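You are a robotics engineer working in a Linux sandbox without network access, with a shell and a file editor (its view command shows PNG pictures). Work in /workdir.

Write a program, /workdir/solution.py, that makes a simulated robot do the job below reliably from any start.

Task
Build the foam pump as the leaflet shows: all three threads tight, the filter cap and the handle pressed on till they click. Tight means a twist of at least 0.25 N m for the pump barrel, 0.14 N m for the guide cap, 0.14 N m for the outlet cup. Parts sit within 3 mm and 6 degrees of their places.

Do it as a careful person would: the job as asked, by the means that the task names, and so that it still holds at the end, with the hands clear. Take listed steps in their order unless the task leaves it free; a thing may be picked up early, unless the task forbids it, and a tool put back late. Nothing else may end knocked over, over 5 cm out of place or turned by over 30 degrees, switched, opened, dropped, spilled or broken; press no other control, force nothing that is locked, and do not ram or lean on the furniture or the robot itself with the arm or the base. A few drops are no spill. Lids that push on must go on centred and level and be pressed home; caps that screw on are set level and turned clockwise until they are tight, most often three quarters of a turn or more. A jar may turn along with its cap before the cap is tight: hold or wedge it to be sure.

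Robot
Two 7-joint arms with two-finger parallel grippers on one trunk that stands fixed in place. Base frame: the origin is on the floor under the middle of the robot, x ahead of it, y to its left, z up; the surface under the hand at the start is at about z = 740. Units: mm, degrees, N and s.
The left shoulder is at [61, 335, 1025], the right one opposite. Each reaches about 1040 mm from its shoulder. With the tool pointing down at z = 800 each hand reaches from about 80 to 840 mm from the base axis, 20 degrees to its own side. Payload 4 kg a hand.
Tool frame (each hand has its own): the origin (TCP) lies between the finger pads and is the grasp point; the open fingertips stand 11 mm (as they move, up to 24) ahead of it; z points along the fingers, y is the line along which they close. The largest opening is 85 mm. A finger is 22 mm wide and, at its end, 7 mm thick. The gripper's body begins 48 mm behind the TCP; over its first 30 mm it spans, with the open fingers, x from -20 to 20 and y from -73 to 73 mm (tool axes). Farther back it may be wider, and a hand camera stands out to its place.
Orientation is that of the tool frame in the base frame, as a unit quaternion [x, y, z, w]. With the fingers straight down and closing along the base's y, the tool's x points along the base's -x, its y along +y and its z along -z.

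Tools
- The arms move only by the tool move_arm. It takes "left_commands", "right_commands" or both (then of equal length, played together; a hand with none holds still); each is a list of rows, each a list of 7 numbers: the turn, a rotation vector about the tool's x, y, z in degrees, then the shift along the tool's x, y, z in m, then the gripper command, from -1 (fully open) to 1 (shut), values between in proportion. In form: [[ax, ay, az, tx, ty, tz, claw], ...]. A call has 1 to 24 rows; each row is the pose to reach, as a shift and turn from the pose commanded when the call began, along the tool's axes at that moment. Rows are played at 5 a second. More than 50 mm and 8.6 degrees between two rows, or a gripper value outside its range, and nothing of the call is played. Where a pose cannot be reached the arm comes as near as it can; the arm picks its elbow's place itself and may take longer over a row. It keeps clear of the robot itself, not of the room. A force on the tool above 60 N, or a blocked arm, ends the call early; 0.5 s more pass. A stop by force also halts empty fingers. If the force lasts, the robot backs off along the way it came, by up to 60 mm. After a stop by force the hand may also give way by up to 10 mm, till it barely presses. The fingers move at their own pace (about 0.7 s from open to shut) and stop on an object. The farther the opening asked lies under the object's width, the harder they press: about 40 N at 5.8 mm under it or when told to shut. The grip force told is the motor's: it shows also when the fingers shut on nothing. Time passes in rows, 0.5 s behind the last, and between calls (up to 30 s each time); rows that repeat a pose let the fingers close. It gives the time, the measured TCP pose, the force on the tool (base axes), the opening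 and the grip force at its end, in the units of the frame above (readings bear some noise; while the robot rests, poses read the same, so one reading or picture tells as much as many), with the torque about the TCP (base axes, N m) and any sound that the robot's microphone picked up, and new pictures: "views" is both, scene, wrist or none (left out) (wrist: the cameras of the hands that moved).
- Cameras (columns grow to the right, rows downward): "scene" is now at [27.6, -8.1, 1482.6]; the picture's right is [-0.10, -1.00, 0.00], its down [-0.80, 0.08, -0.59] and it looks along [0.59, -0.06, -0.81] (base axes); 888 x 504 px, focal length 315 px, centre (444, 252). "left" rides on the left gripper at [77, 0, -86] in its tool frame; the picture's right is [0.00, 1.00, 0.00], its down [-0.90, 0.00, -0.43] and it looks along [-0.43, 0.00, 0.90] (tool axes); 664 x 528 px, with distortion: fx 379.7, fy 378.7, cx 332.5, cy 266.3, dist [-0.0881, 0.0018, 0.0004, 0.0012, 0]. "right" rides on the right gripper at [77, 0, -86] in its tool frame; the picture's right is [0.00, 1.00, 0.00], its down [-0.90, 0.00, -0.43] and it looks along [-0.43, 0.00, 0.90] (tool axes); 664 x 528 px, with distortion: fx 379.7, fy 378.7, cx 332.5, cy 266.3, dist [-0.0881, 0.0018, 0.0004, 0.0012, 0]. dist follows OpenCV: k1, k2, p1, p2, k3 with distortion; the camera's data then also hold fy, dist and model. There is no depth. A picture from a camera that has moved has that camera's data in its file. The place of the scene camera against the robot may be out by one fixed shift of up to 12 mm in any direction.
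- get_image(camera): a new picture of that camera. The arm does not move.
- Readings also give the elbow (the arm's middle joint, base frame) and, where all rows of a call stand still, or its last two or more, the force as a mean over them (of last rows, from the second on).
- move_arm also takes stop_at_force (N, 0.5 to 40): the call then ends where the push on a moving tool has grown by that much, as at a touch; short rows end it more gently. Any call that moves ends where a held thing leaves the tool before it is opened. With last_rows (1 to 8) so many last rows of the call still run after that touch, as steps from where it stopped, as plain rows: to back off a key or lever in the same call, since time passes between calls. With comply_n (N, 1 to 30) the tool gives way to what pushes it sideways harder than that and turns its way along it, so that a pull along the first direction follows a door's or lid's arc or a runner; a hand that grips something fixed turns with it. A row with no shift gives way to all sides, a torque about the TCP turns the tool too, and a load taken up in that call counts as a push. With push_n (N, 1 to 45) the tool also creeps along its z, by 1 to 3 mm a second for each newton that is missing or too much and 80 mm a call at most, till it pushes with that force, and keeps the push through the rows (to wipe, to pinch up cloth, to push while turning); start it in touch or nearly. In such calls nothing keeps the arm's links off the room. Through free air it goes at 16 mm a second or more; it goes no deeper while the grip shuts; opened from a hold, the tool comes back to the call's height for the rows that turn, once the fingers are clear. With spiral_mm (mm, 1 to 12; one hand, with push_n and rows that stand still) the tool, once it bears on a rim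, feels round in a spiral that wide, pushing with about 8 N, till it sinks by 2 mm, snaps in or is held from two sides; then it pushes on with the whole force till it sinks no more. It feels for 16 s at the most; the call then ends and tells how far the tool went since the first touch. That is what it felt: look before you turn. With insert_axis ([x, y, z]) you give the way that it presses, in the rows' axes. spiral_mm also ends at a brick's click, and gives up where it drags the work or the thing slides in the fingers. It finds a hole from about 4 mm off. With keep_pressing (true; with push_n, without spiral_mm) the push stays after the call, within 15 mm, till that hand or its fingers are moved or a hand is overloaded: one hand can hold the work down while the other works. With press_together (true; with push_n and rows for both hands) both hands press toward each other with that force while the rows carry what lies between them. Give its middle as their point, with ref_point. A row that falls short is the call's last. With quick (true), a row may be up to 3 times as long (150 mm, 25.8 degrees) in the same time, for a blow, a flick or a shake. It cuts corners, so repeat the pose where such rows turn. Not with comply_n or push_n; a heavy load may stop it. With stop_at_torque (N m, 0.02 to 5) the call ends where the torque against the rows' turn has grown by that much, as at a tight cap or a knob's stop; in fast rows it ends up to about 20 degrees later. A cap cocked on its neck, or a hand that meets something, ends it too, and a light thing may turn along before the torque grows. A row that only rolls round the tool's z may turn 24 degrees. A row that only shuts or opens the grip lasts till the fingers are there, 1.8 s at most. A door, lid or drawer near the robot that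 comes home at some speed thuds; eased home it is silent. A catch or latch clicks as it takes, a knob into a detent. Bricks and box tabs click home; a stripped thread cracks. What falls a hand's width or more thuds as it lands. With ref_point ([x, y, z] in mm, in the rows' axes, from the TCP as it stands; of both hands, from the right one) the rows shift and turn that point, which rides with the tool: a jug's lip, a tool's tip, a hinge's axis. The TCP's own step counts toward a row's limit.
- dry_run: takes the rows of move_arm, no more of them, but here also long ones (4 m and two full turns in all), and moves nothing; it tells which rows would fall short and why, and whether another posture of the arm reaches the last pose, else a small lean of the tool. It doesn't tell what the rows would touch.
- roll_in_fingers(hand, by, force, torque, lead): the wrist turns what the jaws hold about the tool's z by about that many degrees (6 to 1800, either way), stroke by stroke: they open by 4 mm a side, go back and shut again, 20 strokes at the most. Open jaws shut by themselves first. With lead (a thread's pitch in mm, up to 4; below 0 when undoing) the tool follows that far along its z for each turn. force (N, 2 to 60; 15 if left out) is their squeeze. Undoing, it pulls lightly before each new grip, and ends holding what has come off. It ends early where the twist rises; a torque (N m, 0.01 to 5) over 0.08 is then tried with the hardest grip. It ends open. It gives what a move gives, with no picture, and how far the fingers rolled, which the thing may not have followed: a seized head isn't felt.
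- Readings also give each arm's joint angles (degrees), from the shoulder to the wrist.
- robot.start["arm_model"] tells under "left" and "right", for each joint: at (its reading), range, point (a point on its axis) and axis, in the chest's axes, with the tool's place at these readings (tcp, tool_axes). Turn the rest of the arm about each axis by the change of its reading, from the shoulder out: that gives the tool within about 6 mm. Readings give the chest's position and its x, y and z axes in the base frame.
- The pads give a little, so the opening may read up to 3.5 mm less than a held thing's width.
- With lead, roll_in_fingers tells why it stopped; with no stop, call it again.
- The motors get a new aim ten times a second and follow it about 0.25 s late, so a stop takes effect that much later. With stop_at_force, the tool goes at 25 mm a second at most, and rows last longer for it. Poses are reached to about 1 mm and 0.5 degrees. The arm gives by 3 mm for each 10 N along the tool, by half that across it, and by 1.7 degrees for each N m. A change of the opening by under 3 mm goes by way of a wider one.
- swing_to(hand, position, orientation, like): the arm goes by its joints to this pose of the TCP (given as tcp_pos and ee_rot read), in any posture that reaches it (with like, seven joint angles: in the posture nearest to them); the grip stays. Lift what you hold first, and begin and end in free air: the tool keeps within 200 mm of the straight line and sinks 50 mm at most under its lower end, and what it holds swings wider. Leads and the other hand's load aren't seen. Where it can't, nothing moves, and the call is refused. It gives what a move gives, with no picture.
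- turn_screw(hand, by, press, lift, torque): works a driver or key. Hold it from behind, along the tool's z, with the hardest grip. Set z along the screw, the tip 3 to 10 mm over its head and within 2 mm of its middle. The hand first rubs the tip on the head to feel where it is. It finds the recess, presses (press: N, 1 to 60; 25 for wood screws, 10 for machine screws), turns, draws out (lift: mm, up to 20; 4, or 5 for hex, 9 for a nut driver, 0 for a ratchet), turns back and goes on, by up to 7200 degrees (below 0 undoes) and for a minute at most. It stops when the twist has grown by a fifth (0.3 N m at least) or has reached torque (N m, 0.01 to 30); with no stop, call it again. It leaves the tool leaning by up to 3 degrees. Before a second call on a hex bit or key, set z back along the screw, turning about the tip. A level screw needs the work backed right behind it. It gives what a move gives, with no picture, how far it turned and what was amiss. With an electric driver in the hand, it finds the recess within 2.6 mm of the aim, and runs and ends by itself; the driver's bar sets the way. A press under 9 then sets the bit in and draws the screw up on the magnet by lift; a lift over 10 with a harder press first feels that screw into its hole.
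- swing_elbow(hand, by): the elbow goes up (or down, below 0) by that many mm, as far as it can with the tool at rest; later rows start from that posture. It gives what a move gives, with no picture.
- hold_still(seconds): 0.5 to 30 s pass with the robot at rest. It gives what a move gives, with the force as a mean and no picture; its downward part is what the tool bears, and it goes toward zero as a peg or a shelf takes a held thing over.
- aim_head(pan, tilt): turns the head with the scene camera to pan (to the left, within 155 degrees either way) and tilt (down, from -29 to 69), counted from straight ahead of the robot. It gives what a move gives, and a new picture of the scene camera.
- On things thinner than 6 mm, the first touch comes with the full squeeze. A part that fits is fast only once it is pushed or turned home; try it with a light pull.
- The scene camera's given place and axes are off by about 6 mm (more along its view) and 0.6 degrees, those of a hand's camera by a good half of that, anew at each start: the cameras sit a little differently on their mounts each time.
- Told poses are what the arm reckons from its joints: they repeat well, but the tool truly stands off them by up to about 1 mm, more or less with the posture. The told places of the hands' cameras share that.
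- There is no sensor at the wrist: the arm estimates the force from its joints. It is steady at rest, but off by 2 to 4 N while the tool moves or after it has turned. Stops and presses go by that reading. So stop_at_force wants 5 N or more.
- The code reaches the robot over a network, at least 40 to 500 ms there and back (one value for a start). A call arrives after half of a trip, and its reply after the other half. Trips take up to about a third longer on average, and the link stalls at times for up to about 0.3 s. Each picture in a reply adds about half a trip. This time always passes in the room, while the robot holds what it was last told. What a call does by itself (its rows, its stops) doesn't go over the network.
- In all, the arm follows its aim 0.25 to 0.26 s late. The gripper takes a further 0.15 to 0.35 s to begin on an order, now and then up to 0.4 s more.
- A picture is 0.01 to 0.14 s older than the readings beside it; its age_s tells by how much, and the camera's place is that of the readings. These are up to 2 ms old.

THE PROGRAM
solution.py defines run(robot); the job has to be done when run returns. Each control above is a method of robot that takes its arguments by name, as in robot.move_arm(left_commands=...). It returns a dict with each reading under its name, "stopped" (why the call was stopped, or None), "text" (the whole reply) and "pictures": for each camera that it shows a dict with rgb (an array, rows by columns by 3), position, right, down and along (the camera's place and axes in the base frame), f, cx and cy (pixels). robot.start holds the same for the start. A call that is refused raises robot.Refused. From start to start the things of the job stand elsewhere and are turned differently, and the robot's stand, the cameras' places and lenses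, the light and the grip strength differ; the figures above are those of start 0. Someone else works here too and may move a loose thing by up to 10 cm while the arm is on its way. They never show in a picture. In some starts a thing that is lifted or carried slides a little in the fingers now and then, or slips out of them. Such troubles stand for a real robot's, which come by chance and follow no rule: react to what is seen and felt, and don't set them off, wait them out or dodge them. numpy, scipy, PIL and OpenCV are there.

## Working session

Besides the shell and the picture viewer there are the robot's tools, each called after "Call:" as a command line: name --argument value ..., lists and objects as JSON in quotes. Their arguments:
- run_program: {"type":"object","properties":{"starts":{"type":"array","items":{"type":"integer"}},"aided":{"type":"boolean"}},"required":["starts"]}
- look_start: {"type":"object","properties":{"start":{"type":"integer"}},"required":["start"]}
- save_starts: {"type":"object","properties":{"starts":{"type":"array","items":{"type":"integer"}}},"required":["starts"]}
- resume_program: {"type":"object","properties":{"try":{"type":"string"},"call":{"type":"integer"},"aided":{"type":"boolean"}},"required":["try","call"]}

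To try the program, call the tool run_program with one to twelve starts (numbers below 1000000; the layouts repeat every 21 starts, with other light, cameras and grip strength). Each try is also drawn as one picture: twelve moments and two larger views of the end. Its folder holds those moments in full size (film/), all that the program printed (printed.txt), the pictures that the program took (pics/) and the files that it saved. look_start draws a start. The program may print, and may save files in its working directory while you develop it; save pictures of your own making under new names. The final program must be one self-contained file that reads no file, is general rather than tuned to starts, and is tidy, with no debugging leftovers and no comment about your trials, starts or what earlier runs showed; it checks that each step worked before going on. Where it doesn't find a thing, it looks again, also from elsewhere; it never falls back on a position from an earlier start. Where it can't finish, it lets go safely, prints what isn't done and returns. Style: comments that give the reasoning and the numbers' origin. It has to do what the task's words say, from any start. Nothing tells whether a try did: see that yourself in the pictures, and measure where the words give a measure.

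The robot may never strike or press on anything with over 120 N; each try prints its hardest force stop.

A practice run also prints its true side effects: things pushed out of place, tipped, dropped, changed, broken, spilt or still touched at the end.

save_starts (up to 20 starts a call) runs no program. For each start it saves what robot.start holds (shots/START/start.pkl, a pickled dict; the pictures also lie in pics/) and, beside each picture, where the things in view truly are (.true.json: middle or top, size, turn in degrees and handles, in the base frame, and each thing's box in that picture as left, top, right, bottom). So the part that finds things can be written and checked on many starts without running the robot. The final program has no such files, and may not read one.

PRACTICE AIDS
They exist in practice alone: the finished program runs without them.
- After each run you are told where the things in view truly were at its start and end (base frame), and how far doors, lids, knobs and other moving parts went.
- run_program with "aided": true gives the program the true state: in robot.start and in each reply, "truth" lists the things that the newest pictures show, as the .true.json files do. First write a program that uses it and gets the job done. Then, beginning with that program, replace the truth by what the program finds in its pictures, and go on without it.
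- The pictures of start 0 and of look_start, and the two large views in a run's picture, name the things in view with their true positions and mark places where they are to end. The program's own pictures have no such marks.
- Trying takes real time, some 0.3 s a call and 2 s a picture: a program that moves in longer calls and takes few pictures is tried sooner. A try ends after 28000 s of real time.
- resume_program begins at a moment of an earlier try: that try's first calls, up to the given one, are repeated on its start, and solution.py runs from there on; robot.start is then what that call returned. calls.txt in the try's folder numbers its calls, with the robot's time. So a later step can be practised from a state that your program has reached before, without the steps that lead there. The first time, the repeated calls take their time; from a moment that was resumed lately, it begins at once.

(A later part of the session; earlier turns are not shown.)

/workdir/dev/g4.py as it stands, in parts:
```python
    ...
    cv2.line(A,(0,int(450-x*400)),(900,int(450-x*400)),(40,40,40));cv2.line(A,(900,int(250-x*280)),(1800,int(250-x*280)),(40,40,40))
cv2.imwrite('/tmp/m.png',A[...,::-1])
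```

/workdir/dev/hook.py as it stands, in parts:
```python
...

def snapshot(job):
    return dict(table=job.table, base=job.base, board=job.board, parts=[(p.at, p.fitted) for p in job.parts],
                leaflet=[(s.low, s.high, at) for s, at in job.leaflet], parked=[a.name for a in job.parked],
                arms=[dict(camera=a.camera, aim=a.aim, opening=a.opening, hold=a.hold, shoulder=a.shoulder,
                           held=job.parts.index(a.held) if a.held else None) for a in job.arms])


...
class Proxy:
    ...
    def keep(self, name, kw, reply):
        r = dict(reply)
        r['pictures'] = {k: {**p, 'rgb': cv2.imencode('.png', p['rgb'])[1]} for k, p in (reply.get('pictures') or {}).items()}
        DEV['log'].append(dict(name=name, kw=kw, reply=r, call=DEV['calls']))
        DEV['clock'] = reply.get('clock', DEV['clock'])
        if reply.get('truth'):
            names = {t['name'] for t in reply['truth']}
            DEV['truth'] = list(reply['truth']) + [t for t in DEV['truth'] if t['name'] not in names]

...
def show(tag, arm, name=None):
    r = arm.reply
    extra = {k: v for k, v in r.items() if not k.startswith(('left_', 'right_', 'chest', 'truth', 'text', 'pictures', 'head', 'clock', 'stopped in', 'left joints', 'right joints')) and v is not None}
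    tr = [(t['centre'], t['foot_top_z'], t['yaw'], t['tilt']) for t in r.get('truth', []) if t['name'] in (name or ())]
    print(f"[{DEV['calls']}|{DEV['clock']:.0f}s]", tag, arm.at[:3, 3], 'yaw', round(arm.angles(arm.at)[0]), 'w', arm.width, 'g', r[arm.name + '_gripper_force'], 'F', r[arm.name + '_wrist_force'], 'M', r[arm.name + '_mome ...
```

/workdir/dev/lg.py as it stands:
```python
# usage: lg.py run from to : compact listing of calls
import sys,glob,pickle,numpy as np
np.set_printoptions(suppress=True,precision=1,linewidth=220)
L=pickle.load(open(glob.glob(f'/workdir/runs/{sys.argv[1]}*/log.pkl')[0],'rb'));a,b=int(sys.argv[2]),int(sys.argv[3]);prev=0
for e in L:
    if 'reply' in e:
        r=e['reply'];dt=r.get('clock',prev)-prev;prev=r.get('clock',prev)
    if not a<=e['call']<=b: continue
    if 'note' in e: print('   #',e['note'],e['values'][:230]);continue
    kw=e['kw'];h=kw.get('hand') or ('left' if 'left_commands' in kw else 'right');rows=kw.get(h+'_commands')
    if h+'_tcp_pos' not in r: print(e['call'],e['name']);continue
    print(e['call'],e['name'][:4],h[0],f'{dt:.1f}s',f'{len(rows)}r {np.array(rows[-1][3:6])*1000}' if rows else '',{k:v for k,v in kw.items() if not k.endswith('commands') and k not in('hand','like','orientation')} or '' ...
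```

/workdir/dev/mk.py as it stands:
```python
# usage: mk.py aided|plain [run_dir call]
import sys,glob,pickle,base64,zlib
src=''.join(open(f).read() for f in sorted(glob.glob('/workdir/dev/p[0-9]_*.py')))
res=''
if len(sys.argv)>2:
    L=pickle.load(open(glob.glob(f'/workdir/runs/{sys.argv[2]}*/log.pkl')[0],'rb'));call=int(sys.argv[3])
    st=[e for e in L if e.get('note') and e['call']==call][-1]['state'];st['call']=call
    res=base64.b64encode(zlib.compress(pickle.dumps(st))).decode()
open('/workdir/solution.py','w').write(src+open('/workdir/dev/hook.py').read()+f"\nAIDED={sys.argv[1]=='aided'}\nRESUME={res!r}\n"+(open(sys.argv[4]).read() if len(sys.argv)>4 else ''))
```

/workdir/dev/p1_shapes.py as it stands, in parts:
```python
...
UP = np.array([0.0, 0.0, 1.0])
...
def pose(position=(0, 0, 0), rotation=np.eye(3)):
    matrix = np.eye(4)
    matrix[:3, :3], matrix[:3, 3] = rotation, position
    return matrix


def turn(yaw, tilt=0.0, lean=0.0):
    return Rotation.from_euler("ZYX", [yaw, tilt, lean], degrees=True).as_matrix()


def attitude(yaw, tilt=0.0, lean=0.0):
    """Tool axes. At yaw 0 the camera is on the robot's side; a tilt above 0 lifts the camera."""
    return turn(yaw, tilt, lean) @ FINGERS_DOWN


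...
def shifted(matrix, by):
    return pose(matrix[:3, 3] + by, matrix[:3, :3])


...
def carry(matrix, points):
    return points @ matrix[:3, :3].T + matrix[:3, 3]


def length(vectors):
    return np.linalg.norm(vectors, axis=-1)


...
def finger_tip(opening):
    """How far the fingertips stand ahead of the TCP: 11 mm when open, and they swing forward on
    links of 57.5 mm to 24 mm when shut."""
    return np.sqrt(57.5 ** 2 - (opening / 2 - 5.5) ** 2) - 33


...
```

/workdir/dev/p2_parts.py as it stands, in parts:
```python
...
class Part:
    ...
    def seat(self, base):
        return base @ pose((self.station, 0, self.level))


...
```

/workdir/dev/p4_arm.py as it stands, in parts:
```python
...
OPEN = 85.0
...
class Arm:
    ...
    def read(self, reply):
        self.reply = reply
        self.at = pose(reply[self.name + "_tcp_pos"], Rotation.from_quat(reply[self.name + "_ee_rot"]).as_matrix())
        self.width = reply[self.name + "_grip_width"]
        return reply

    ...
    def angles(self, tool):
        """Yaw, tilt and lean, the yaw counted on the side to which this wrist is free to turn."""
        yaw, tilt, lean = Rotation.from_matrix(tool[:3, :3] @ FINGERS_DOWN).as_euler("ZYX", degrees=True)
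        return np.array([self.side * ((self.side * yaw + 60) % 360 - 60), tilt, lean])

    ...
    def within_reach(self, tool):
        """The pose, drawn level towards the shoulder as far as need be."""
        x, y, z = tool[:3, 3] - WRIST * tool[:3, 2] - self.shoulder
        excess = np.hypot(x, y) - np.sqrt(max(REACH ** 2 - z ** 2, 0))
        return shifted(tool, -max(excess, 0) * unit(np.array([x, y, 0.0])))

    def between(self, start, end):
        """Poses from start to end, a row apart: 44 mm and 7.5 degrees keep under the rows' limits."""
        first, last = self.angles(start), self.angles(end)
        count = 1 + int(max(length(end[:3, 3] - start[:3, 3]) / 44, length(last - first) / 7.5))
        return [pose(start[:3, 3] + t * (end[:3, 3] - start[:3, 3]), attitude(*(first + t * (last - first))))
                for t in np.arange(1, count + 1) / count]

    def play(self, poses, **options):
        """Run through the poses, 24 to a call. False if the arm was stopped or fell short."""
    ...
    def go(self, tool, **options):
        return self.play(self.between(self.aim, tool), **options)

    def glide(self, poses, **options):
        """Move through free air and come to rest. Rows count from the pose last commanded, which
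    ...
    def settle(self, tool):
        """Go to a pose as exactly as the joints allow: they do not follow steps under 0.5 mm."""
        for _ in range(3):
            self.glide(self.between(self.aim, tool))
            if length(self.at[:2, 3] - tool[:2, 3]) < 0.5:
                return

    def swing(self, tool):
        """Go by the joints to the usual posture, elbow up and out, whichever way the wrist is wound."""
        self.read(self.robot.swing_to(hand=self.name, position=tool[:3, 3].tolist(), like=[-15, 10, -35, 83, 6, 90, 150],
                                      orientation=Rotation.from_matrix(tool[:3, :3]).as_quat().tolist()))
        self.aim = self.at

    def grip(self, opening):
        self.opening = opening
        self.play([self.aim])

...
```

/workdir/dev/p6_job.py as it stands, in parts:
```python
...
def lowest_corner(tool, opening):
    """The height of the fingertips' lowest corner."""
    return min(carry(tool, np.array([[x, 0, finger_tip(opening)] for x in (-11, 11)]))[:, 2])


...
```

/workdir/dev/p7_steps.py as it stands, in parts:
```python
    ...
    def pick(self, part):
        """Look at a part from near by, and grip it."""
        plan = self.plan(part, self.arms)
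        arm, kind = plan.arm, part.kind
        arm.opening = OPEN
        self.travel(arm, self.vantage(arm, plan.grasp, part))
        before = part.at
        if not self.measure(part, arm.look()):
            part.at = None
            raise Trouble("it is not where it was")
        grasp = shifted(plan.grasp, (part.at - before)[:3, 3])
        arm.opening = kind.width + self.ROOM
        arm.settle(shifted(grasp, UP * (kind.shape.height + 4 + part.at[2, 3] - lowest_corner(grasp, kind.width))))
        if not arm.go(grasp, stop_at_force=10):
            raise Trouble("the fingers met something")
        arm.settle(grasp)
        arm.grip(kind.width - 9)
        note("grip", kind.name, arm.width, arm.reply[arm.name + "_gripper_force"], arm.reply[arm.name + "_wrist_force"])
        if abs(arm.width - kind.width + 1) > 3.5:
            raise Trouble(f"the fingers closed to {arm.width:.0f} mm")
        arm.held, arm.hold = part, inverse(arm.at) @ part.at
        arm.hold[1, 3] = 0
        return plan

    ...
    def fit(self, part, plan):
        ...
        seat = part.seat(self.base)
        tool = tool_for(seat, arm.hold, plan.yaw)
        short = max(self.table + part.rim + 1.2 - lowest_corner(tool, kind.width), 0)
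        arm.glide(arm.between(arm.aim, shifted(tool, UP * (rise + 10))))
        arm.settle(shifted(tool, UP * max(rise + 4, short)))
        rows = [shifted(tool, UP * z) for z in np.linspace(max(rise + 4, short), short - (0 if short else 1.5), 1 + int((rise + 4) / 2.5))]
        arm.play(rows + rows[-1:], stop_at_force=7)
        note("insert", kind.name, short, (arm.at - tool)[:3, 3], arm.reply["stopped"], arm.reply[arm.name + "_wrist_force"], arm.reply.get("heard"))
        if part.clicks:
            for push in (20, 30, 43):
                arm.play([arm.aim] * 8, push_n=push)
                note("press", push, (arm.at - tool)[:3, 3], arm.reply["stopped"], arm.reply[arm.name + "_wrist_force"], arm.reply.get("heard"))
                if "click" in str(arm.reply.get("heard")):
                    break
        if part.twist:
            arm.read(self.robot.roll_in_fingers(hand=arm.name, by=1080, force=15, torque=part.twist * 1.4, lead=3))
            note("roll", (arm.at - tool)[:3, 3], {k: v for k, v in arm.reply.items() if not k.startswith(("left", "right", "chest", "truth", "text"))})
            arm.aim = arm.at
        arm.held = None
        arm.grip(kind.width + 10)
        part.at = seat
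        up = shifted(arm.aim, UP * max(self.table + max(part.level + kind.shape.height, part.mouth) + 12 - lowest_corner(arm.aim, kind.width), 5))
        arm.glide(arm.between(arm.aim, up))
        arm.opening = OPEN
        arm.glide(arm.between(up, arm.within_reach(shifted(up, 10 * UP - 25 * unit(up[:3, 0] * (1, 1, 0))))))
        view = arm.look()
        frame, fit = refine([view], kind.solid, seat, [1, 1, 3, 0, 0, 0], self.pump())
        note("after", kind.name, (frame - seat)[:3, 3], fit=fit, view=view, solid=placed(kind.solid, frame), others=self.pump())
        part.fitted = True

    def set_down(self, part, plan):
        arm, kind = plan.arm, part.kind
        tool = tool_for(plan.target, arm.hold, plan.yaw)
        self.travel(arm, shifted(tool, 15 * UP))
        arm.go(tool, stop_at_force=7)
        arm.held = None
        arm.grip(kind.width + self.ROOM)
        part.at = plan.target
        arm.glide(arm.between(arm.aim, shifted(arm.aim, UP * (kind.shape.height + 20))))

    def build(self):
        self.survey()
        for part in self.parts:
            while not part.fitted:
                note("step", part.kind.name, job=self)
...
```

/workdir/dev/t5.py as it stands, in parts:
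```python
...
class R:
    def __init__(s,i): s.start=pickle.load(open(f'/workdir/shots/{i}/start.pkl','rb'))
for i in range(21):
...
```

```bash
cd /workdir/dev; python3 - <<'E'
s=open('p7_steps.py').read()
a=s.index("        if part.clicks:\n");b=s.index("        part.at = seat\n")
s=s[:a]+'''        arm.held = None
        arm.grip(kind.width + 12)
        if part.clicks:
            top = carry(seat, UP * kind.shape.height)
            arm.glide(arm.between(arm.aim, shifted(arm.aim, UP * (top[2] + 14 - lowest_corner(arm.aim, 0)))))
            tips = pose(top, arm.aim[:3, :3]) @ pose(-UP * finger_tip(0))
            arm.opening = 0
            arm.settle(shifted(tips, UP * 12))
            arm.go(shifted(tips, -3 * UP), stop_at_force=5)
            show("touch", arm, [kind.name])
            for push in (9, 14, 20, 28, 38):
                arm.play([arm.aim] * 10, push_n=push, comply_n=1.5, insert_axis=(-UP @ arm.aim[:3, :3]).tolist())
                show(f"press {push}", arm, [kind.name, "piston", "foam pump base"])
                if "snap" in str(arm.reply.get("heard")):
                    break
            arm.glide(arm.between(arm.aim, shifted(arm.aim, 30 * UP)))
        if part.twist:
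            centre = pose((*seat[:2, 3], arm.at[2, 3]), attitude(arm.angles(arm.at)[0]))
            arm.settle(centre)
            for _ in range(4):
                arm.read(self.robot.roll_in_fingers(hand=arm.name, by=1080, force=15, torque=part.twist * 1.4, lead=2))
                show("roll", arm, [kind.name, "foam pump base"])
                if len([k for k in arm.reply if not k.startswith(("left", "right", "chest", "truth", "text"))]) > 6:
                    break
            arm.aim, arm.opening = arm.at, arm.width
'''+s[b:]
s=s.replace('''        arm.opening = OPEN
        arm.glide(arm.between(up,''','''        arm.opening = OPEN
        if part.twist:
            up = arm.within_reach(pose(up[:3, 3] + 60 * UP, attitude(30 * arm.side)))
            arm.glide(arm.between(arm.aim, shifted(arm.aim, 60 * UP)))
            arm.swing(up)
            show("swing", arm)
            up = shifted(up, -60 * UP)
        arm.glide(arm.between(arm.aim,''')
open('p7_steps.py','w').write(s)
s=open('p4_arm.py').read()
s=s.replace("if length(self.at[:2, 3] - tool[:2, 3]) < 0.5:","if length((self.at - tool)[:3, 3] / (0.6, 0.6, 1.2)) < 1:")
open('p4_arm.py','w').write(s)
E
cat > x1.py <<'E'
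def experiment(job, robot):
    arm=job.arms[0];arm.aim=arm.at;arm.held=None
    arm.grip(60);arm.settle(shifted(arm.aim,UP*32));arm.grip(0)
    arm.go(shifted(arm.aim,-UP*12),stop_at_force=5)
    arm.play([arm.aim]*10,push_n=14,comply_n=1.5);show('press',arm,('filter cap',))
    arm.glide(arm.between(arm.aim,shifted(arm.aim,UP*40)))
    p=job.parts[6];p.at=p.seat(job.base);p.fitted=True
    job.build()
E
python3 mk.py aided 011 122 x1.py
```

```text
(no output)
```

Call:
resume_program --try "runs/011_start8" --call 122 --aided true

```text
start 8: the program ran to its end; ended at 819 s after 155 calls; force stops 0; side effects: none; picture: runs/014_start8/film.png
truly, at the start (base frame, mm): marble middle [718.0, 263.0, 748.0], turned -144.0 degrees; valve cage middle [728.0, 76.0, 750.0], turned -19.0 degrees; marble middle [456.0, 370.0, 748.0], turned 9.0 degrees; valve cage middle [661.0, 349.0, 750.0], turned 91.0 degrees; barrel seal middle [583.0, 358.0, 760.0], turned -106.0 degrees; piston middle [757.0, 339.0, 803.0], turned -124.0 degrees; rubber buffer middle [726.0, -81.0, 745.0], turned 180.0 degrees; air filter middle [528.0, -157.0, 753.0], turned -164.0 degrees; pump barrel middle [708.0, 498.0, 792.0], turned 118.0 degrees; guide cap middle [399.0, 113.0, 751.0], turned -50.0 degrees; pump handle middle [444.0, -127.0, 753.0], turned -42.0 degrees; outlet cup middle [678.0, -388.0, 763.0], turned -146.0 degrees; filter cap middle [361.0, -195.0, 755.0], turned -44.0 degrees; parts board middle [569.0, 309.0, 749.0], turned -106.0 degrees; foam pump base middle [605.0, 50.0, 763.0], turned -90.0 degrees
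truly, at the end (base frame, mm): marble middle [604.0, -28.0, 785.0], turned 12.0 degrees; valve cage middle [604.0, -28.0, 789.0], turned 91.0 degrees; barrel seal middle [605.0, 50.0, 769.0], turned -107.0 degrees; piston middle [605.0, 50.0, 859.0], turned -124.0 degrees; rubber buffer middle [605.0, 50.0, 893.0], turned 180.0 degrees; air filter middle [605.0, 128.0, 770.0], turned -164.0 degrees; pump barrel middle [605.0, 50.0, 824.0], turned 112.0 degrees; guide cap middle [605.0, 50.0, 876.0], turned -49.0 degrees; pump handle middle [605.0, 50.0, 921.0], turned -41.0 degrees; outlet cup middle [604.0, -28.0, 797.0], turned -143.0 degrees; filter cap middle [606.0, 128.0, 772.0], turned -45.0 degrees
0
[249|770s] after rubber buffer [-0.45  0.51  4.49] TRUE [604.0, 50.0, 893.0] [887.0, 898.0] tilt 0 yaw 180.0 fit=0.57
[249|770s] step pump handle
[251|775s] measure pump handle [-0.82  0.42  0.  ] fit=0.63
[255|780s] grip pump handle 46.80 20.10 [-0.9 -0.6 -0.5]
[257|785s] hold [-0.29 -0.07  0.6 ] [-0.61 -0.08  1.06] [ 0.05  0.94 56.99] 0.63 TRUE [635.0, 23.0, 950.0] [936.0, 963.0] tilt 0 yaw -42.0 fit=0.60
[257|785s] base [0.2  0.32 0.  ] fit=0.60
[260|790s] insert pump handle 0 [ 0.42 -0.91  5.2 ] stopped in row 11 (right hand): the force on the tool changed by as much as was asked; the commanded pose now lies on the row's line, as far along as the tool got [-2.  -1.6  1. ] snap TRUE [605.0, 50.0, 921.0] [908.0, 935.0] tilt 0 yaw -42.0
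[266|797s] touch [604.6  50.3 958.8] yaw -30 w 0.0 g 10.7 F [0.3, 1.4, 1.3] M [-0.22, 0.09, 0.05] {'stopped': "stopped in row 1 (right hand): the force on the tool changed by as much as was asked; the commanded pose now lies on the row's line, as far along as the tool got"} [([604.0, 50.0, 921.0], [908.0, 935.0], -41.0, 0)]
[267|800s] press 9 [604.9  51.1 958.5] yaw -30 w 0.0 g 14.7 F [-0.1, 0.9, 8.5] M [-0.16, 0.06, -0.01]  [([605.0, 50.0, 859.0], [797.0, 922.0], -124.0, 0), ([605.0, 51.0, 921.0], [908.0, 935.0], -41.0, 0), ([605.0, 50.0, 763.0], [740.0, 785.0], -91.0, 0)]
[268|802s] press 14 [605.4  51.2 958.6] yaw -30 w 0.0 g 10.1 F [0.8, 0.7, 14.7] M [-0.09, 0.08, 0.0]  [([605.0, 50.0, 859.0], [797.0, 922.0], -124.0, 0), ([605.0, 51.0, 921.0], [908.0, 935.0], -41.0, 0), ([605.0, 50.0, 763.0], [740.0, 785.0], -91.0, 0)]
[269|805s] press 20 [605.4  51.8 958.6] yaw -30 w 0.0 g 10.5 F [-0.8, -0.5, 20.2] M [-0.09, -0.07, -0.04]  [([605.0, 51.0, 859.0], [796.0, 922.0], -124.0, 0), ([605.0, 51.0, 921.0], [907.0, 935.0], -41.0, 0), ([605.0, 50.0, 763.0], [740.0, 785.0], -91.0, 0)]
[270|807s] press 28 [605.6  52.  958.5] yaw -30 w 0.0 g 9.6 F [-1.0, 0.5, 28.0] M [-0.1, 0.11, 0.13]  [([605.0, 51.0, 859.0], [796.0, 922.0], -124.0, 0), ([605.0, 51.0, 921.0], [907.0, 935.0], -42.0, 0), ([605.0, 50.0, 763.0], [740.0, 785.0], -91.0, 0)]
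[271|810s] press 38 [605.1  51.9 958.4] yaw -29 w 0.0 g 9.9 F [0.0, 1.1, 37.7] M [-0.06, 0.02, 0.09]  [([605.0, 50.0, 859.0], [796.0, 922.0], -123.0, 0), ([605.0, 51.0, 921.0], [907.0, 935.0], -41.0, 0), ([605.0, 50.0, 763.0], [740.0, 785.0], -91.0, 0)]
[275|814s] after pump handle [-0.2  -0.19  6.09] TRUE [605.0, 50.0, 921.0] [908.0, 935.0] tilt 0 yaw -41.0 fit=0.71
.
.
.
done 13 819.3 6.382173799
```

```bash
cd /workdir/dev; cut -c1-420 ../runs/014_start8/printed.txt | sed 's/stopped in row \([0-9]*\).*tool got/STOP\1/' | grep -E "roll|insert|after|swing" ; python3 lg.py 014 258 262 | cut -c1-160
```

```text
[142|242s] insert outlet cup 0 [-0.34 -0.11  7.14] STOP13 [0.1 1.2 1.1] None TRUE [605.0, -28.0, 803.0] [779.0, 826.0] tilt 0 yaw -146.0
[145|312s] roll [605.2 -28.2 804.8] yaw 20 w 61.9 g 0.1 F [0.9, 2.3, 0.8] M [-0.3, -0.02, -0.15] {'fingers rolled': 1030.0, 'strokes': 6} [([605.0, -28.0, 797.0], [773.0, 820.0], -97.0, 0), ([605.0, 50.0, 763.0], [740.0, 785.0], -90.0, 0)]
[146|336s] roll [604.7 -28.1 805.4] yaw -142 w 62.9 g 0.0 F [0.4, 0.2, -0.2] M [-0.23, 0.26, -0.1] {'stopped': 'the twist at the wrist rose to the torque asked for', 'fingers rolled': 32.0, 'strokes': 2} [([605.0, -28.0, 797.0], [773.0, 820.0], -136.0, 0), ([605.0, 50.0, 763.0], [740.0, 785.0], -90.0, 0)]
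[147|348s] roll [604.5 -28.2 805.5] yaw -150 w 62.4 g 0.0 F [-0.4, 0.5, -0.4] M [-0.36, 0.03, -0.04] {'stopped': 'the twist at the wrist rose to the torque asked for', 'fingers rolled': 2.0, 'strokes': 2} [([605.0, -28.0, 797.0], [773.0, 820.0], -141.0, 0), ([605.0, 50.0, 763.0], [740.0, 785.0], -90.0, 0)]
[148|360s] roll [604.6 -28.2 805.7] yaw -152 w 61.6 g 0.0 F [0.4, -0.5, -0.2] M [-0.14, 0.17, -0.01] {'stopped': 'the twist at the wrist rose to the torque asked for', 'fingers rolled': 1.0, 'strokes': 2} [([605.0, -28.0, 797.0], [773.0, 820.0], -143.0, 0), ([605.0, 50.0, 763.0], [740.0, 785.0], -90.0, 0)]
[151|370s] swing [604.9 -28.2 914. ] yaw -30 w 85.3 g 0.0 F [-0.2, 0.3, 0.0] M [-0.04, -0.02, -0.05]  []
[153|372s] after outlet cup [-0.54  0.11  1.57] TRUE [605.0, -28.0, 797.0] [773.0, 820.0] tilt 0 yaw -143.0 fit=0.61
[180|418s] insert pump barrel 0 [ 0.01 -0.2   6.79] STOP13 [-2.2  1.7 -0.2] None TRUE [605.0, 50.0, 830.0] [778.0, 883.0] tilt 0 yaw 123.0
[184|481s] roll [604.5  49.3 865.2] yaw -20 w 64.0 g 0.2 F [-1.0, 1.6, -2.6] M [-0.64, -0.16, 0.04] {'fingers rolled': 770.0, 'strokes': 5} [([605.0, 50.0, 826.0], [774.0, 879.0], 73.0, 0), ([605.0, 50.0, 763.0], [740.0, 785.0], -90.0, 0)]
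[185|522s] roll [604.7  50.5 864.2] yaw 59 w 64.5 g 0.1 F [-0.8, -0.8, 1.2] M [0.16, -0.23, 0.07] {'stopped': 'the twist at the wrist rose to the torque asked for', 'fingers rolled': 317.0, 'strokes': 4} [([605.0, 50.0, 824.0], [772.0, 877.0], 115.0, 0), ([605.0, 50.0, 763.0], [740.0, 785.0], -90.0, 0)]
[186|534s] roll [605.   50.8 864.3] yaw 56 w 74.4 g 0.0 F [-0.5, 0.4, 0.7] M [-0.11, -0.1, 0.05] {'stopped': 'the twist at the wrist rose to the torque asked for', 'fingers rolled': 1.0, 'strokes': 2} [([605.0, 50.0, 824.0], [772.0, 877.0], 114.0, 0), ([605.0, 50.0, 763.0], [740.0, 785.0], -91.0, 0)]
[187|547s] roll [605.1  50.5 864.4] yaw 56 w 74.4 g 0.1 F [-1.4, 0.3, 0.1] M [-0.23, -0.21, -0.06] {'stopped': 'the twist at the wrist rose to the torque asked for', 'fingers rolled': 1.0, 'strokes': 2} [([605.0, 50.0, 824.0], [772.0, 877.0], 114.0, 0), ([605.0, 50.0, 763.0], [740.0, 785.0], -91.0, 0)]
[190|552s] swing [605.1  50.3 969.5] yaw 30 w 85.3 g 0.1 F [0.3, 1.6, 0.7] M [-0.29, -0.04, 0.05]  []
[192|554s] after pump barrel [-0.28 -0.38  0.5 ] TRUE [605.0, 50.0, 824.0] [772.0, 877.0] tilt 0 yaw 114.0 fit=0.60
[207|582s] insert piston 0 [ 0.58 -0.47 -0.78] None [ 0.8 -1.   0.6] None TRUE [605.0, 50.0, 859.0] [797.0, 922.0] tilt 0 yaw -124.0
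[211|586s] after piston [ 0.06 -0.86 -1.67] TRUE [605.0, 50.0, 859.0] [797.0, 922.0] tilt 0 yaw -124.0 fit=0.91
[222|608s] insert guide cap 0 [-0.39  0.59  6.8 ] STOP24 [0.2 0.6 1. ] None TRUE [605.0, 50.0, 882.0] [871.0, 893.0] tilt 0 yaw -50.0
[225|670s] roll [604.1  49.8 888.6] yaw -20 w 72.3 g 0.0 F [-0.4, 1.5, 0.2] M [-0.58, -0.19, 0.01] {'fingers rolled': 770.0, 'strokes': 5} [([605.0, 50.0, 878.0], [867.0, 889.0], -99.0, 0), ([605.0, 50.0, 763.0], [740.0, 785.0], -91.0, 0)]
[226|709s] roll [604.2  50.1 887.2] yaw 94 w 72.0 g 0.1 F [-0.5, 0.2, 1.2] M [0.01, -0.18, 0.02] {'stopped': 'the twist at the wrist rose to the torque asked for', 'fingers rolled': 280.0, 'strokes': 4} [([605.0, 50.0, 876.0], [865.0, 887.0], -45.0, 0), ([605.0, 50.0, 763.0], [740.0, 785.0], -91.0, 0)]
[227|720s] roll [604.2  50.1 887.5] yaw 92 w 73.3 g 0.1 F [-0.6, -1.2, 1.1] M [0.4, -0.23, -0.05] {'stopped': 'the twist at the wrist rose to the torque asked for', 'fingers rolled': 2.0, 'strokes': 2} [([605.0, 50.0, 876.0], [865.0, 887.0], -48.0, 0), ([605.0, 50.0, 763.0], [740.0, 785.0], -91.0, 0)]
[228|733s] roll [604.2  49.7 887.6] yaw 89 w 73.3 g 0.0 F [-1.1, 0.1, 0.1] M [0.1, -0.39, -0.12] {'stopped': 'the twist at the wrist rose to the torque asked for', 'fingers rolled': 2.0, 'strokes': 2} [([605.0, 50.0, 876.0], [865.0, 887.0], -49.0, 0), ([605.0, 50.0, 763.0], [740.0, 785.0], -91.0, 0)]
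[231|739s] swing [ 604.3   49.5 1014.1] yaw 30 w 85.3 g 0.0 F [0.1, 1.1, -0.4] M [-0.18, -0.06, -0.01]  []
[233|741s] after guide cap [-0.06  0.93  0.31] TRUE [605.0, 50.0, 876.0] [865.0, 887.0] tilt 0 yaw -49.0 fit=0.71
[245|765s] insert rubber buffer 0 [ 0.34 -0.01  1.95] None [-1.5 -1.2  5.3] None TRUE [604.0, 50.0, 893.0] [887.0, 898.0] tilt 0 yaw 180.0
[249|770s] after rubber buffer [-0.45  0.51  4.49] TRUE [604.0, 50.0, 893.0] [887.0, 898.0] tilt 0 yaw 180.0 fit=0.57
[260|790s] insert pump handle 0 [ 0.42 -0.91  5.2 ] STOP11 [-2.  -1.6  1. ] snap TRUE [605.0, 50.0, 921.0] [908.0, 935.0] tilt 0 yaw -42.0
[275|814s] after pump handle [-0.2  -0.19  6.09] TRUE [605.0, 50.0, 921.0] [908.0, 935.0] tilt 0 yaw -41.0 fit=0.71
258 move r 1.9s 2r [40.1  8.4  3.3]  [604.1, 51.0, 962.9] w 46.8 g 19.0 F [-0.1, 0.0, -0.8]  
259 move r 1.0s 2r [-0.  -0.2  6.1]  [604.2, 50.5, 956.6] w 46.8 g 19.5 F [1.4, 0.8, 0.1]  
260 move r 2.7s 11r [ 0.1 -0.  25.5] {'stop_at_force': 7} [604.4, 49.7, 937.8] w 46.8 g 19.8 F [-2.0, -1.6, 1.0] stopped in row 11 (right hand): the force on th
   # insert pump handle 0 [ 0.42 -0.91  5.2 ] stopped in row 11 (right hand): the force on the tool changed by as much as was asked; the commanded pose now lies
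261 move r 1.2s 1r [-0. -0.  0.]  [604.3, 49.8, 937.8] w 60.1 g 0.1 F [-1.9, -1.4, 1.0]  
262 move r 0.9s 2r [ -0.   -0.1 -29.8]  [604.6, 49.8, 968.0] w 60.1 g 0.1 F [-2.6, -1.3, -0.7]  
```

View /workdir/runs/014_start8/film.png

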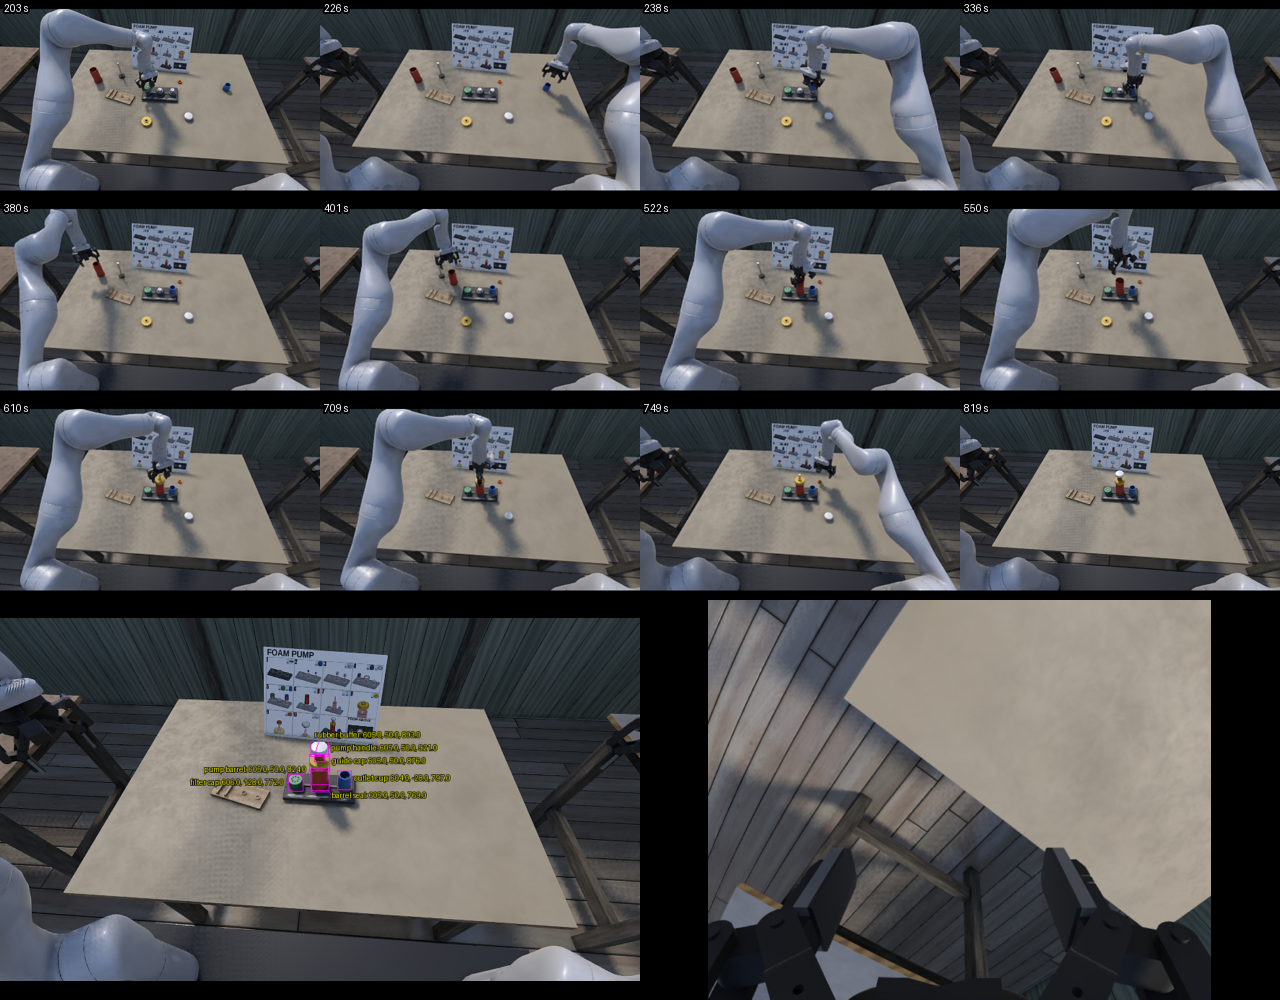

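```bash
cd /workdir/dev; sed -n '1p;122,124p;146p' ../runs/014_start8/calls.txt; sed -i "s/e\['call'\]==call\]/e['call']<=call]/" mk.py
cat > x1.py <<'E'
def experiment(job, robot):
    arm=job.arms[1];N=('outlet cup','foam pump base')
    for t in (0.1,0.2,0.3,0.3,0.4,0.5,0.7,1.0):
        arm.read(robot.roll_in_fingers(hand=arm.name, by=40, force=15, torque=t, lead=2));show(f'T {t}',arm,N)
E
python3 mk.py aided 014 145 x1.py
```

```text
1 17.3 s swing_to
122 206.9 s move_arm
123 208.4 s move_arm
124 209.4 s move_arm
146 336.2 s roll_in_fingers
```

Call:
resume_program --try "runs/014_start8" --call 145 --aided true

```text
start 8: the program ran to its end; ended at 436 s after 8 calls; force stops 0; side effects: none; picture: runs/015_start8/film.png
truly, at the start (base frame, mm): marble middle [718.0, 263.0, 748.0], turned -144.0 degrees; valve cage middle [728.0, 76.0, 750.0], turned -19.0 degrees; marble middle [456.0, 370.0, 748.0], turned 9.0 degrees; valve cage middle [661.0, 349.0, 750.0], turned 91.0 degrees; barrel seal middle [583.0, 358.0, 760.0], turned -106.0 degrees; piston middle [757.0, 339.0, 803.0], turned -124.0 degrees; rubber buffer middle [726.0, -81.0, 745.0], turned 180.0 degrees; air filter middle [528.0, -157.0, 753.0], turned -164.0 degrees; pump barrel middle [708.0, 498.0, 792.0], turned 118.0 degrees; guide cap middle [399.0, 113.0, 751.0], turned -50.0 degrees; pump handle middle [444.0, -127.0, 753.0], turned -42.0 degrees; outlet cup middle [678.0, -388.0, 763.0], turned -146.0 degrees; filter cap middle [361.0, -195.0, 755.0], turned -44.0 degrees; parts board middle [569.0, 309.0, 749.0], turned -106.0 degrees; foam pump base middle [605.0, 50.0, 763.0], turned -90.0 degrees
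truly, at the end (base frame, mm): marble middle [604.0, 50.0, 784.0], turned 165.0 degrees; valve cage middle [605.0, 50.0, 788.0], turned -16.0 degrees; valve cage middle [605.0, -28.0, 789.0], turned 91.0 degrees; barrel seal middle [605.0, 50.0, 770.0], turned -107.0 degrees; piston middle [757.0, 339.0, 803.0], turned -124.0 degrees; rubber buffer middle [726.0, -81.0, 745.0], turned 180.0 degrees; air filter middle [605.0, 128.0, 770.0], turned -163.0 degrees; pump barrel middle [708.0, 498.0, 792.0], turned 118.0 degrees; guide cap middle [399.0, 113.0, 751.0], turned -50.0 degrees; pump handle middle [444.0, -127.0, 753.0], turned -42.0 degrees; outlet cup middle [604.0, -28.0, 797.0], turned -146.0 degrees; filter cap middle [605.0, 128.0, 772.0], turned -45.0 degrees; foam pump base middle [604.0, 50.0, 763.0], turned -90.0 degrees; leaflet middle [933.0, 64.0, 873.0], turned -95.0 degrees; parts board middle [571.0, 308.0, 749.0], turned -106.0 degrees
[146|332s] T 0.1 [604.7 -28.2 804.7] yaw 49 w 61.9 g 0.0 F [0.3, 1.3, -0.3] M [-0.23, 0.05, -0.06] {'stopped': 'the twist at the wrist rose to the torque asked for', 'fingers rolled': 22.0, 'strokes': 2} [([605.0, -28.0, 797.0], [773.0, 820.0], -129.0, 0), ([605.0, 50.0, 763.0], [740.0, 785.0], -90.0, 0)]
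[147|352s] T 0.2 [604.7 -28.5 804.9] yaw -276 w 62.9 g 0.1 F [0.9, -0.2, -1.2] M [-0.1, 0.14, -0.15] {'stopped': 'the twist at the wrist rose to the torque asked for', 'fingers rolled': 2.0, 'strokes': 2} [([605.0, -28.0, 797.0], [773.0, 820.0], -138.0, 0), ([605.0, 50.0, 763.0], [740.0, 785.0], -90.0, 0)]
[148|366s] T 0.3 [604.4 -28.6 805.8] yaw -293 w 62.4 g 0.1 F [0.1, 1.2, 0.5] M [-0.31, 0.04, -0.05] {'stopped': 'the twist at the wrist rose to the torque asked for', 'fingers rolled': 17.0, 'strokes': 2} [([604.0, -28.0, 797.0], [773.0, 820.0], -146.0, 0), ([605.0, 50.0, 763.0], [740.0, 785.0], -90.0, 0)]
[149|378s] T 0.3 [604.2 -29.  806. ] yaw -293 w 61.6 g 0.0 F [0.6, 0.2, 0.3] M [-0.12, 0.18, -0.02] {'stopped': 'the twist at the wrist rose to the torque asked for', 'fingers rolled': 1.0, 'strokes': 2} [([604.0, -28.0, 797.0], [773.0, 820.0], -146.0, 0), ([605.0, 50.0, 763.0], [740.0, 785.0], -90.0, 0)]
[150|394s] T 0.4 [603.1 -28.9 806.1] yaw 26 w 61.6 g 0.0 F [-1.5, 1.6, -1.2] M [-0.03, -0.36, -0.09] {'fingers rolled': 40.0, 'strokes': 2} [([604.0, -28.0, 797.0], [773.0, 820.0], -146.0, 0), ([605.0, 50.0, 763.0], [740.0, 785.0], -90.0, 0)]
[151|409s] T 0.5 [605.  -28.4 806.1] yaw 47 w 61.6 g 0.0 F [-0.8, -0.8, 0.8] M [0.15, -0.14, -0.11] {'fingers rolled': 40.0, 'strokes': 1} [([604.0, -28.0, 797.0], [773.0, 820.0], -146.0, 0), ([605.0, 50.0, 763.0], [740.0, 785.0], -90.0, 0)]
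[152|422s] T 0.7 [604.7 -27.5 806.6] yaw 52 w 61.9 g 0.0 F [0.2, 1.2, 1.1] M [-0.25, 0.09, -0.05] {'fingers rolled': 40.0, 'strokes': 1} [([604.0, -28.0, 797.0], [773.0, 820.0], -146.0, 0), ([604.0, 50.0, 763.0], [740.0, 785.0], -90.0, 0)]
[153|436s] T 1.0 [603.4 -27.  806.4] yaw 57 w 61.9 g 0.0 F [-0.4, 0.5, 0.2] M [-0.08, -0.09, -0.02] {'fingers rolled': 40.0, 'strokes': 1} [([604.0, -28.0, 797.0], [773.0, 820.0], -146.0, 0), ([604.0, 50.0, 763.0], [740.0, 785.0], -90.0, 0)]
.
.
.
done 7 435.5 0.38527352
```

```bash
cd /workdir/dev; cat > x1.py <<'E'
def experiment(job, robot):
    arm=job.arms[0];N=('pump barrel','foam pump base')
    for t,by in ((0.1,600),(0.2,30),(0.3,30),(0.35,30),(0.4,30),(0.5,30),(0.7,30)):
        arm.read(robot.roll_in_fingers(hand=arm.name, by=by, force=15, torque=t, lead=2));show(f'T {t}',arm,N)
    arm.aim=arm.at;arm.grip(0);show('grip',arm,N)
    for k in range(5):
        arm.play([arm.aim@pose(rotation=turn(a)) for a in (1,2,3,3,3,3)]);show('own',arm,N);print(arm.reply.get('left_mean force'))
E
python3 mk.py aided 014 184 x1.py
```

```text
(no output)
```

Call:
resume_program --try "runs/014_start8" --call 184 --aided true

```text
start 8: the program ran to its end; ended at 595 s after 13 calls; force stops 0; side effects: fp barrel is still touched; picture: runs/016_start8/film.png
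truly, at the start (base frame, mm): marble middle [718.0, 263.0, 748.0], turned -144.0 degrees; valve cage middle [728.0, 76.0, 750.0], turned -19.0 degrees; marble middle [456.0, 370.0, 748.0], turned 9.0 degrees; valve cage middle [661.0, 349.0, 750.0], turned 91.0 degrees; barrel seal middle [583.0, 358.0, 760.0], turned -106.0 degrees; piston middle [757.0, 339.0, 803.0], turned -124.0 degrees; rubber buffer middle [726.0, -81.0, 745.0], turned 180.0 degrees; air filter middle [528.0, -157.0, 753.0], turned -164.0 degrees; pump barrel middle [708.0, 498.0, 792.0], turned 118.0 degrees; guide cap middle [399.0, 113.0, 751.0], turned -50.0 degrees; pump handle middle [444.0, -127.0, 753.0], turned -42.0 degrees; outlet cup middle [678.0, -388.0, 763.0], turned -146.0 degrees; filter cap middle [361.0, -195.0, 755.0], turned -44.0 degrees; parts board middle [569.0, 309.0, 749.0], turned -106.0 degrees; foam pump base middle [605.0, 50.0, 763.0], turned -90.0 degrees
truly, at the end (base frame, mm): barrel seal middle [608.0, 50.0, 769.0], turned -108.0 degrees; piston middle [757.0, 339.0, 803.0], turned -124.0 degrees; rubber buffer middle [726.0, -81.0, 745.0], turned 180.0 degrees; pump barrel middle [608.0, 50.0, 824.0], turned 112.0 degrees; guide cap middle [399.0, 113.0, 751.0], turned -50.0 degrees; pump handle middle [444.0, -127.0, 753.0], turned -42.0 degrees; outlet cup middle [605.0, -28.0, 797.0], turned -145.0 degrees; filter cap middle [611.0, 128.0, 772.0], turned -47.0 degrees; foam pump base middle [608.0, 50.0, 763.0], turned -92.0 degrees; parts board middle [571.0, 308.0, 749.0], turned -106.0 degrees; leaflet middle [933.0, 64.0, 873.0], turned -95.0 degrees
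 [772.0, 877.0], 116.0, 0), ([605.0, 50.0, 763.0], [740.0, 785.0], -90.0, 0)]
[188|558s] T 0.35 [604.5  48.7 865.1] yaw 74 w 75.1 g 0.1 F [-1.1, -0.4, -0.4] M [0.04, -0.09, -0.04] {'stopped': 'the twist at the wrist rose to the torque asked for', 'fingers rolled': 1.0, 'strokes': 2} [([605.0, 50.0, 824.0], [772.0, 877.0], 116.0, 0), ([605.0, 50.0, 763.0], [740.0, 785.0], -90.0, 0)]
[189|571s] T 0.4 [603.5  48.  865.4] yaw 57 w 64.5 g 0.1 F [0.4, 0.1, 0.2] M [-0.07, 0.17, -0.05] {'stopped': 'the twist at the wrist rose to the torque asked for', 'fingers rolled': 1.0, 'strokes': 2} [([605.0, 50.0, 824.0], [772.0, 877.0], 115.0, 0), ([605.0, 50.0, 763.0], [740.0, 785.0], -90.0, 0)]
[190|577s] T 0.5 [602.5  48.6 865.3] yaw 27 w 75.1 g 0.0 F [0.0, 0.8, -0.8] M [-0.21, 0.01, 0.2] {'fingers rolled': 30.0, 'strokes': 1} [([605.0, 50.0, 824.0], [772.0, 877.0], 114.0, 0), ([605.0, 50.0, 763.0], [740.0, 785.0], -90.0, 0)]
[191|584s] T 0.7 [600.3  49.7 866.1] yaw -3 w 64.0 g 0.1 F [-0.6, 2.2, 0.3] M [-0.64, -0.05, 0.08] {'fingers rolled': 30.0, 'strokes': 1} [([605.0, 50.0, 824.0], [772.0, 877.0], 113.0, 0), ([605.0, 50.0, 763.0], [740.0, 785.0], -91.0, 0)]
[192|586s] grip [600.3  49.9 866.2] yaw -3 w 50.7 g 19.4 F [-1.2, 2.6, -0.7] M [-0.77, -0.08, 0.15]  [([605.0, 50.0, 824.0], [772.0, 877.0], 113.0, 0), ([605.0, 50.0, 763.0], [740.0, 785.0], -91.0, 0)]
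[193|588s] own [599.7  50.2 866.3] yaw -5 w 50.4 g 19.7 F [-3.4, 3.3, 0.2] M [-0.31, 0.05, 0.23]  [([605.0, 50.0, 824.0], [772.0, 877.0], 113.0, 0), ([605.0, 50.0, 763.0], [740.0, 785.0], -91.0, 0)]
[-3.77, 3.47, -0.66]
[194|589s] own [599.4  50.5 866.3] yaw -8 w 49.9 g 18.6 F [-2.7, 3.1, -0.9] M [-0.54, 0.2, 0.18]  [([605.0, 50.0, 824.0], [772.0, 877.0], 113.0, 0), ([605.0, 50.0, 763.0], [740.0, 785.0], -91.0, 0)]
[-2.48, 3.04, -0.5]
[195|591s] own [599.3  50.9 866.6] yaw -11 w 49.9 g 18.5 F [-2.5, 3.0, -0.8] M [-0.41, 0.24, 0.51]  [([605.0, 50.0, 824.0], [772.0, 877.0], 113.0, 0), ([605.0, 50.0, 763.0], [740.0, 785.0], -91.0, 0)]
[-2.54, 3.43, -1.1]
[196|593s] own [599.4  51.4 866.6] yaw -14 w 49.9 g 18.8 F [-4.8, 4.6, -1.0] M [-0.48, -0.25, 0.59]  [([606.0, 50.0, 824.0], [772.0, 877.0], 113.0, 0), ([606.0, 50.0, 763.0], [740.0, 785.0], -91.0, 0)]
[-4.49, 4.74, -1.27]
[197|595s] own [599.8  52.  866.3] yaw -17 w 50.4 g 19.2 F [-2.2, 3.6, -1.0] M [-0.33, 0.02, 0.56]  [([608.0, 50.0, 824.0], [772.0, 877.0], 112.0, 0), ([608.0, 50.0, 763.0], [740.0, 785.0], -92.0, 0)]
[-2.05, 4.0, -0.96]
.
.
.
done 8 594.6 0.39905848
```

```bash
cd /workdir/dev; head -3 ../runs/016_start8/printed.txt | cut -c1-330
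```

```text
[185|520s] T 0.1 [604.5  49.2 864.6] yaw 80 w 64.0 g 0.0 F [-0.2, -0.7, 1.0] M [0.09, -0.08, -0.06] {'stopped': 'the twist at the wrist rose to the torque asked for', 'fingers rolled': 306.0, 'strokes': 4} [([605.0, 50.0, 824.0], [772.0, 877.0], 120.0, 0), ([605.0, 50.0, 763.0], [740.0, 785.0], -90.0, 0)]
[186|532s] T 0.2 [604.4  48.8 864.9] yaw 80 w 75.7 g 0.0 F [-0.7, -0.3, 0.5] M [0.0, -0.07, 0.02] {'stopped': 'the twist at the wrist rose to the torque asked for', 'fingers rolled': 0.0, 'strokes': 2} [([605.0, 50.0, 824.0], [772.0, 877.0], 117.0, 0), ([605.0, 50.0, 763.0], [740.0, 785.0], -90.0, 0)]
[187|545s] T 0.3 [604.5  49.1 865.1] yaw 77 w 74.9 g 0.0 F [-0.7, 0.0, 0.1] M [0.03, -0.02, 0.14] {'stopped': 'the twist at the wrist rose to the torque asked for', 'fingers rolled': 1.0, 'strokes': 2} [([605.0, 50.0, 824.0], [772.0, 877.0], 116.0, 0), ([605.0, 50.0, 763.0], [740.0, 785.0], -90.0, 0)]
```

```bash
cd /workdir/dev; cat > t_common.py <<'E'
import pickle,glob,json,sys,time,os
for f in sorted(glob.glob('/workdir/dev/p[0-9]_*.py')): exec(compile(open(f).read(),f,'exec'))
_h=open('/workdir/dev/hook.py').read();exec(_h[:_h.index('def snapshot')])
def note(*a,**k): pass
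def sheet(ims,cols,out='/tmp/m.png'):
    ims=list(ims)
    while len(ims)%cols: ims.append(ims[0]*0)
    cv2.imwrite(out,np.vstack([np.hstack(ims[i:i+cols]) for i in range(0,len(ims),cols)])[...,::-1])
def load(run):
    L=pickle.load(open(glob.glob(f'/workdir/runs/{run}*/log.pkl')[0],'rb'))
    for e in L:
        for p in (e.get('reply') or {}).get('pictures',{}).values(): p['rgb']=cv2.imdecode(p['rgb'],1)
    return L
def shot(i):
    st=pickle.load(open(f'/workdir/shots/{i}/start.pkl','rb'));T=[]
    for c in('scene','left','right'):
        d=json.load(open(f'/workdir/shots/{i}/pics/000_{c}.true.json'))
        T+=[t for t in d if not any(t['name']==u['name'] and t['centre']==u['centre'] for u in T)]
    return st,T
E
python3 - <<'E'
exec(open('t_common.py').read())
L=load('011')
for e in L:
    p=(e.get('reply') or {}).get('pictures',{}).get('left')
    if p is not None and e['call']<130:
        im=p['rgb'].reshape(-1,3).astype(float);k=(im[:,0]>im[:,2]*1.08)&(im[:,0]<im[:,2]*1.4)&(im[:,1]>100)
        print(e['call'],np.median(im[k],0),round(k.mean(),2),p['rgb'][505:520,310:350].mean((0,1)).round(),end=' | ')
print()
for i in range(21):
    st,T=shot(i);print(i,st['head pan, tilt'],[(t['centre'],t['size'],t['yaw'],t['tilt']) for t in T if t['name']=='leaflet'])
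E
```

```text
Traceback (most recent call last):
  File "<stdin>", line 1, in <module>
  File "<string>", line 2, in <module>
  File "/workdir/dev/p7_steps.py", line 2
    def plan(self, part, arms):
IndentationError: unexpected indent
```

Call:
save_starts --starts '[21,22,23,24,25,26,27,28,29,30,31,32,33,34,35,36,37,38,39,40]'

```text
shots/21: start.pkl, pics/000_scene.true.json, pics/000_right.true.json, pics/000_left.true.json
shots/22: start.pkl, pics/000_scene.true.json, pics/000_right.true.json, pics/000_left.true.json
shots/23: start.pkl, pics/000_scene.true.json, pics/000_right.true.json, pics/000_left.true.json
shots/24: start.pkl, pics/000_scene.true.json, pics/000_right.true.json, pics/000_left.true.json
shots/25: start.pkl, pics/000_scene.true.json, pics/000_right.true.json, pics/000_left.true.json
shots/26: start.pkl, pics/000_scene.true.json, pics/000_right.true.json, pics/000_left.true.json
shots/27: start.pkl, pics/000_scene.true.json, pics/000_right.true.json, pics/000_left.true.json
shots/28: start.pkl, pics/000_scene.true.json, pics/000_right.true.json, pics/000_left.true.json
shots/29: start.pkl, pics/000_scene.true.json, pics/000_right.true.json, pics/000_left.true.json
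shots/30: start.pkl, pics/000_scene.true.json, pics/000_right.true.json, pics/000_left.true.json
shots/31: start.pkl, pics/000_scene.true.json, pics/000_right.true.json, pics/000_left.true.json
shots/32: start.pkl, pics/000_scene.true.json, pics/000_right.true.json, pics/000_left.true.json
shots/33: start.pkl, pics/000_scene.true.json, pics/000_right.true.json, pics/000_left.true.json
shots/34: start.pkl, pics/000_scene.true.json, pics/000_right.true.json, pics/000_left.true.json
shots/35: start.pkl, pics/000_scene.true.json, pics/000_right.true.json, pics/000_left.true.json
shots/36: start.pkl, pics/000_scene.true.json, pics/000_right.true.json, pics/000_left.true.json
shots/37: start.pkl, pics/000_scene.true.json, pics/000_right.true.json, pics/000_left.true.json
shots/38: start.pkl, pics/000_scene.true.json, pics/000_right.true.json, pics/000_left.true.json
shots/39: start.pkl, pics/000_scene.true.json, pics/000_right.true.json, pics/000_left.true.json
shots/40: start.pkl, pics/000_scene.true.json, pics/000_right.true.json, pics/000_left.true.json
```

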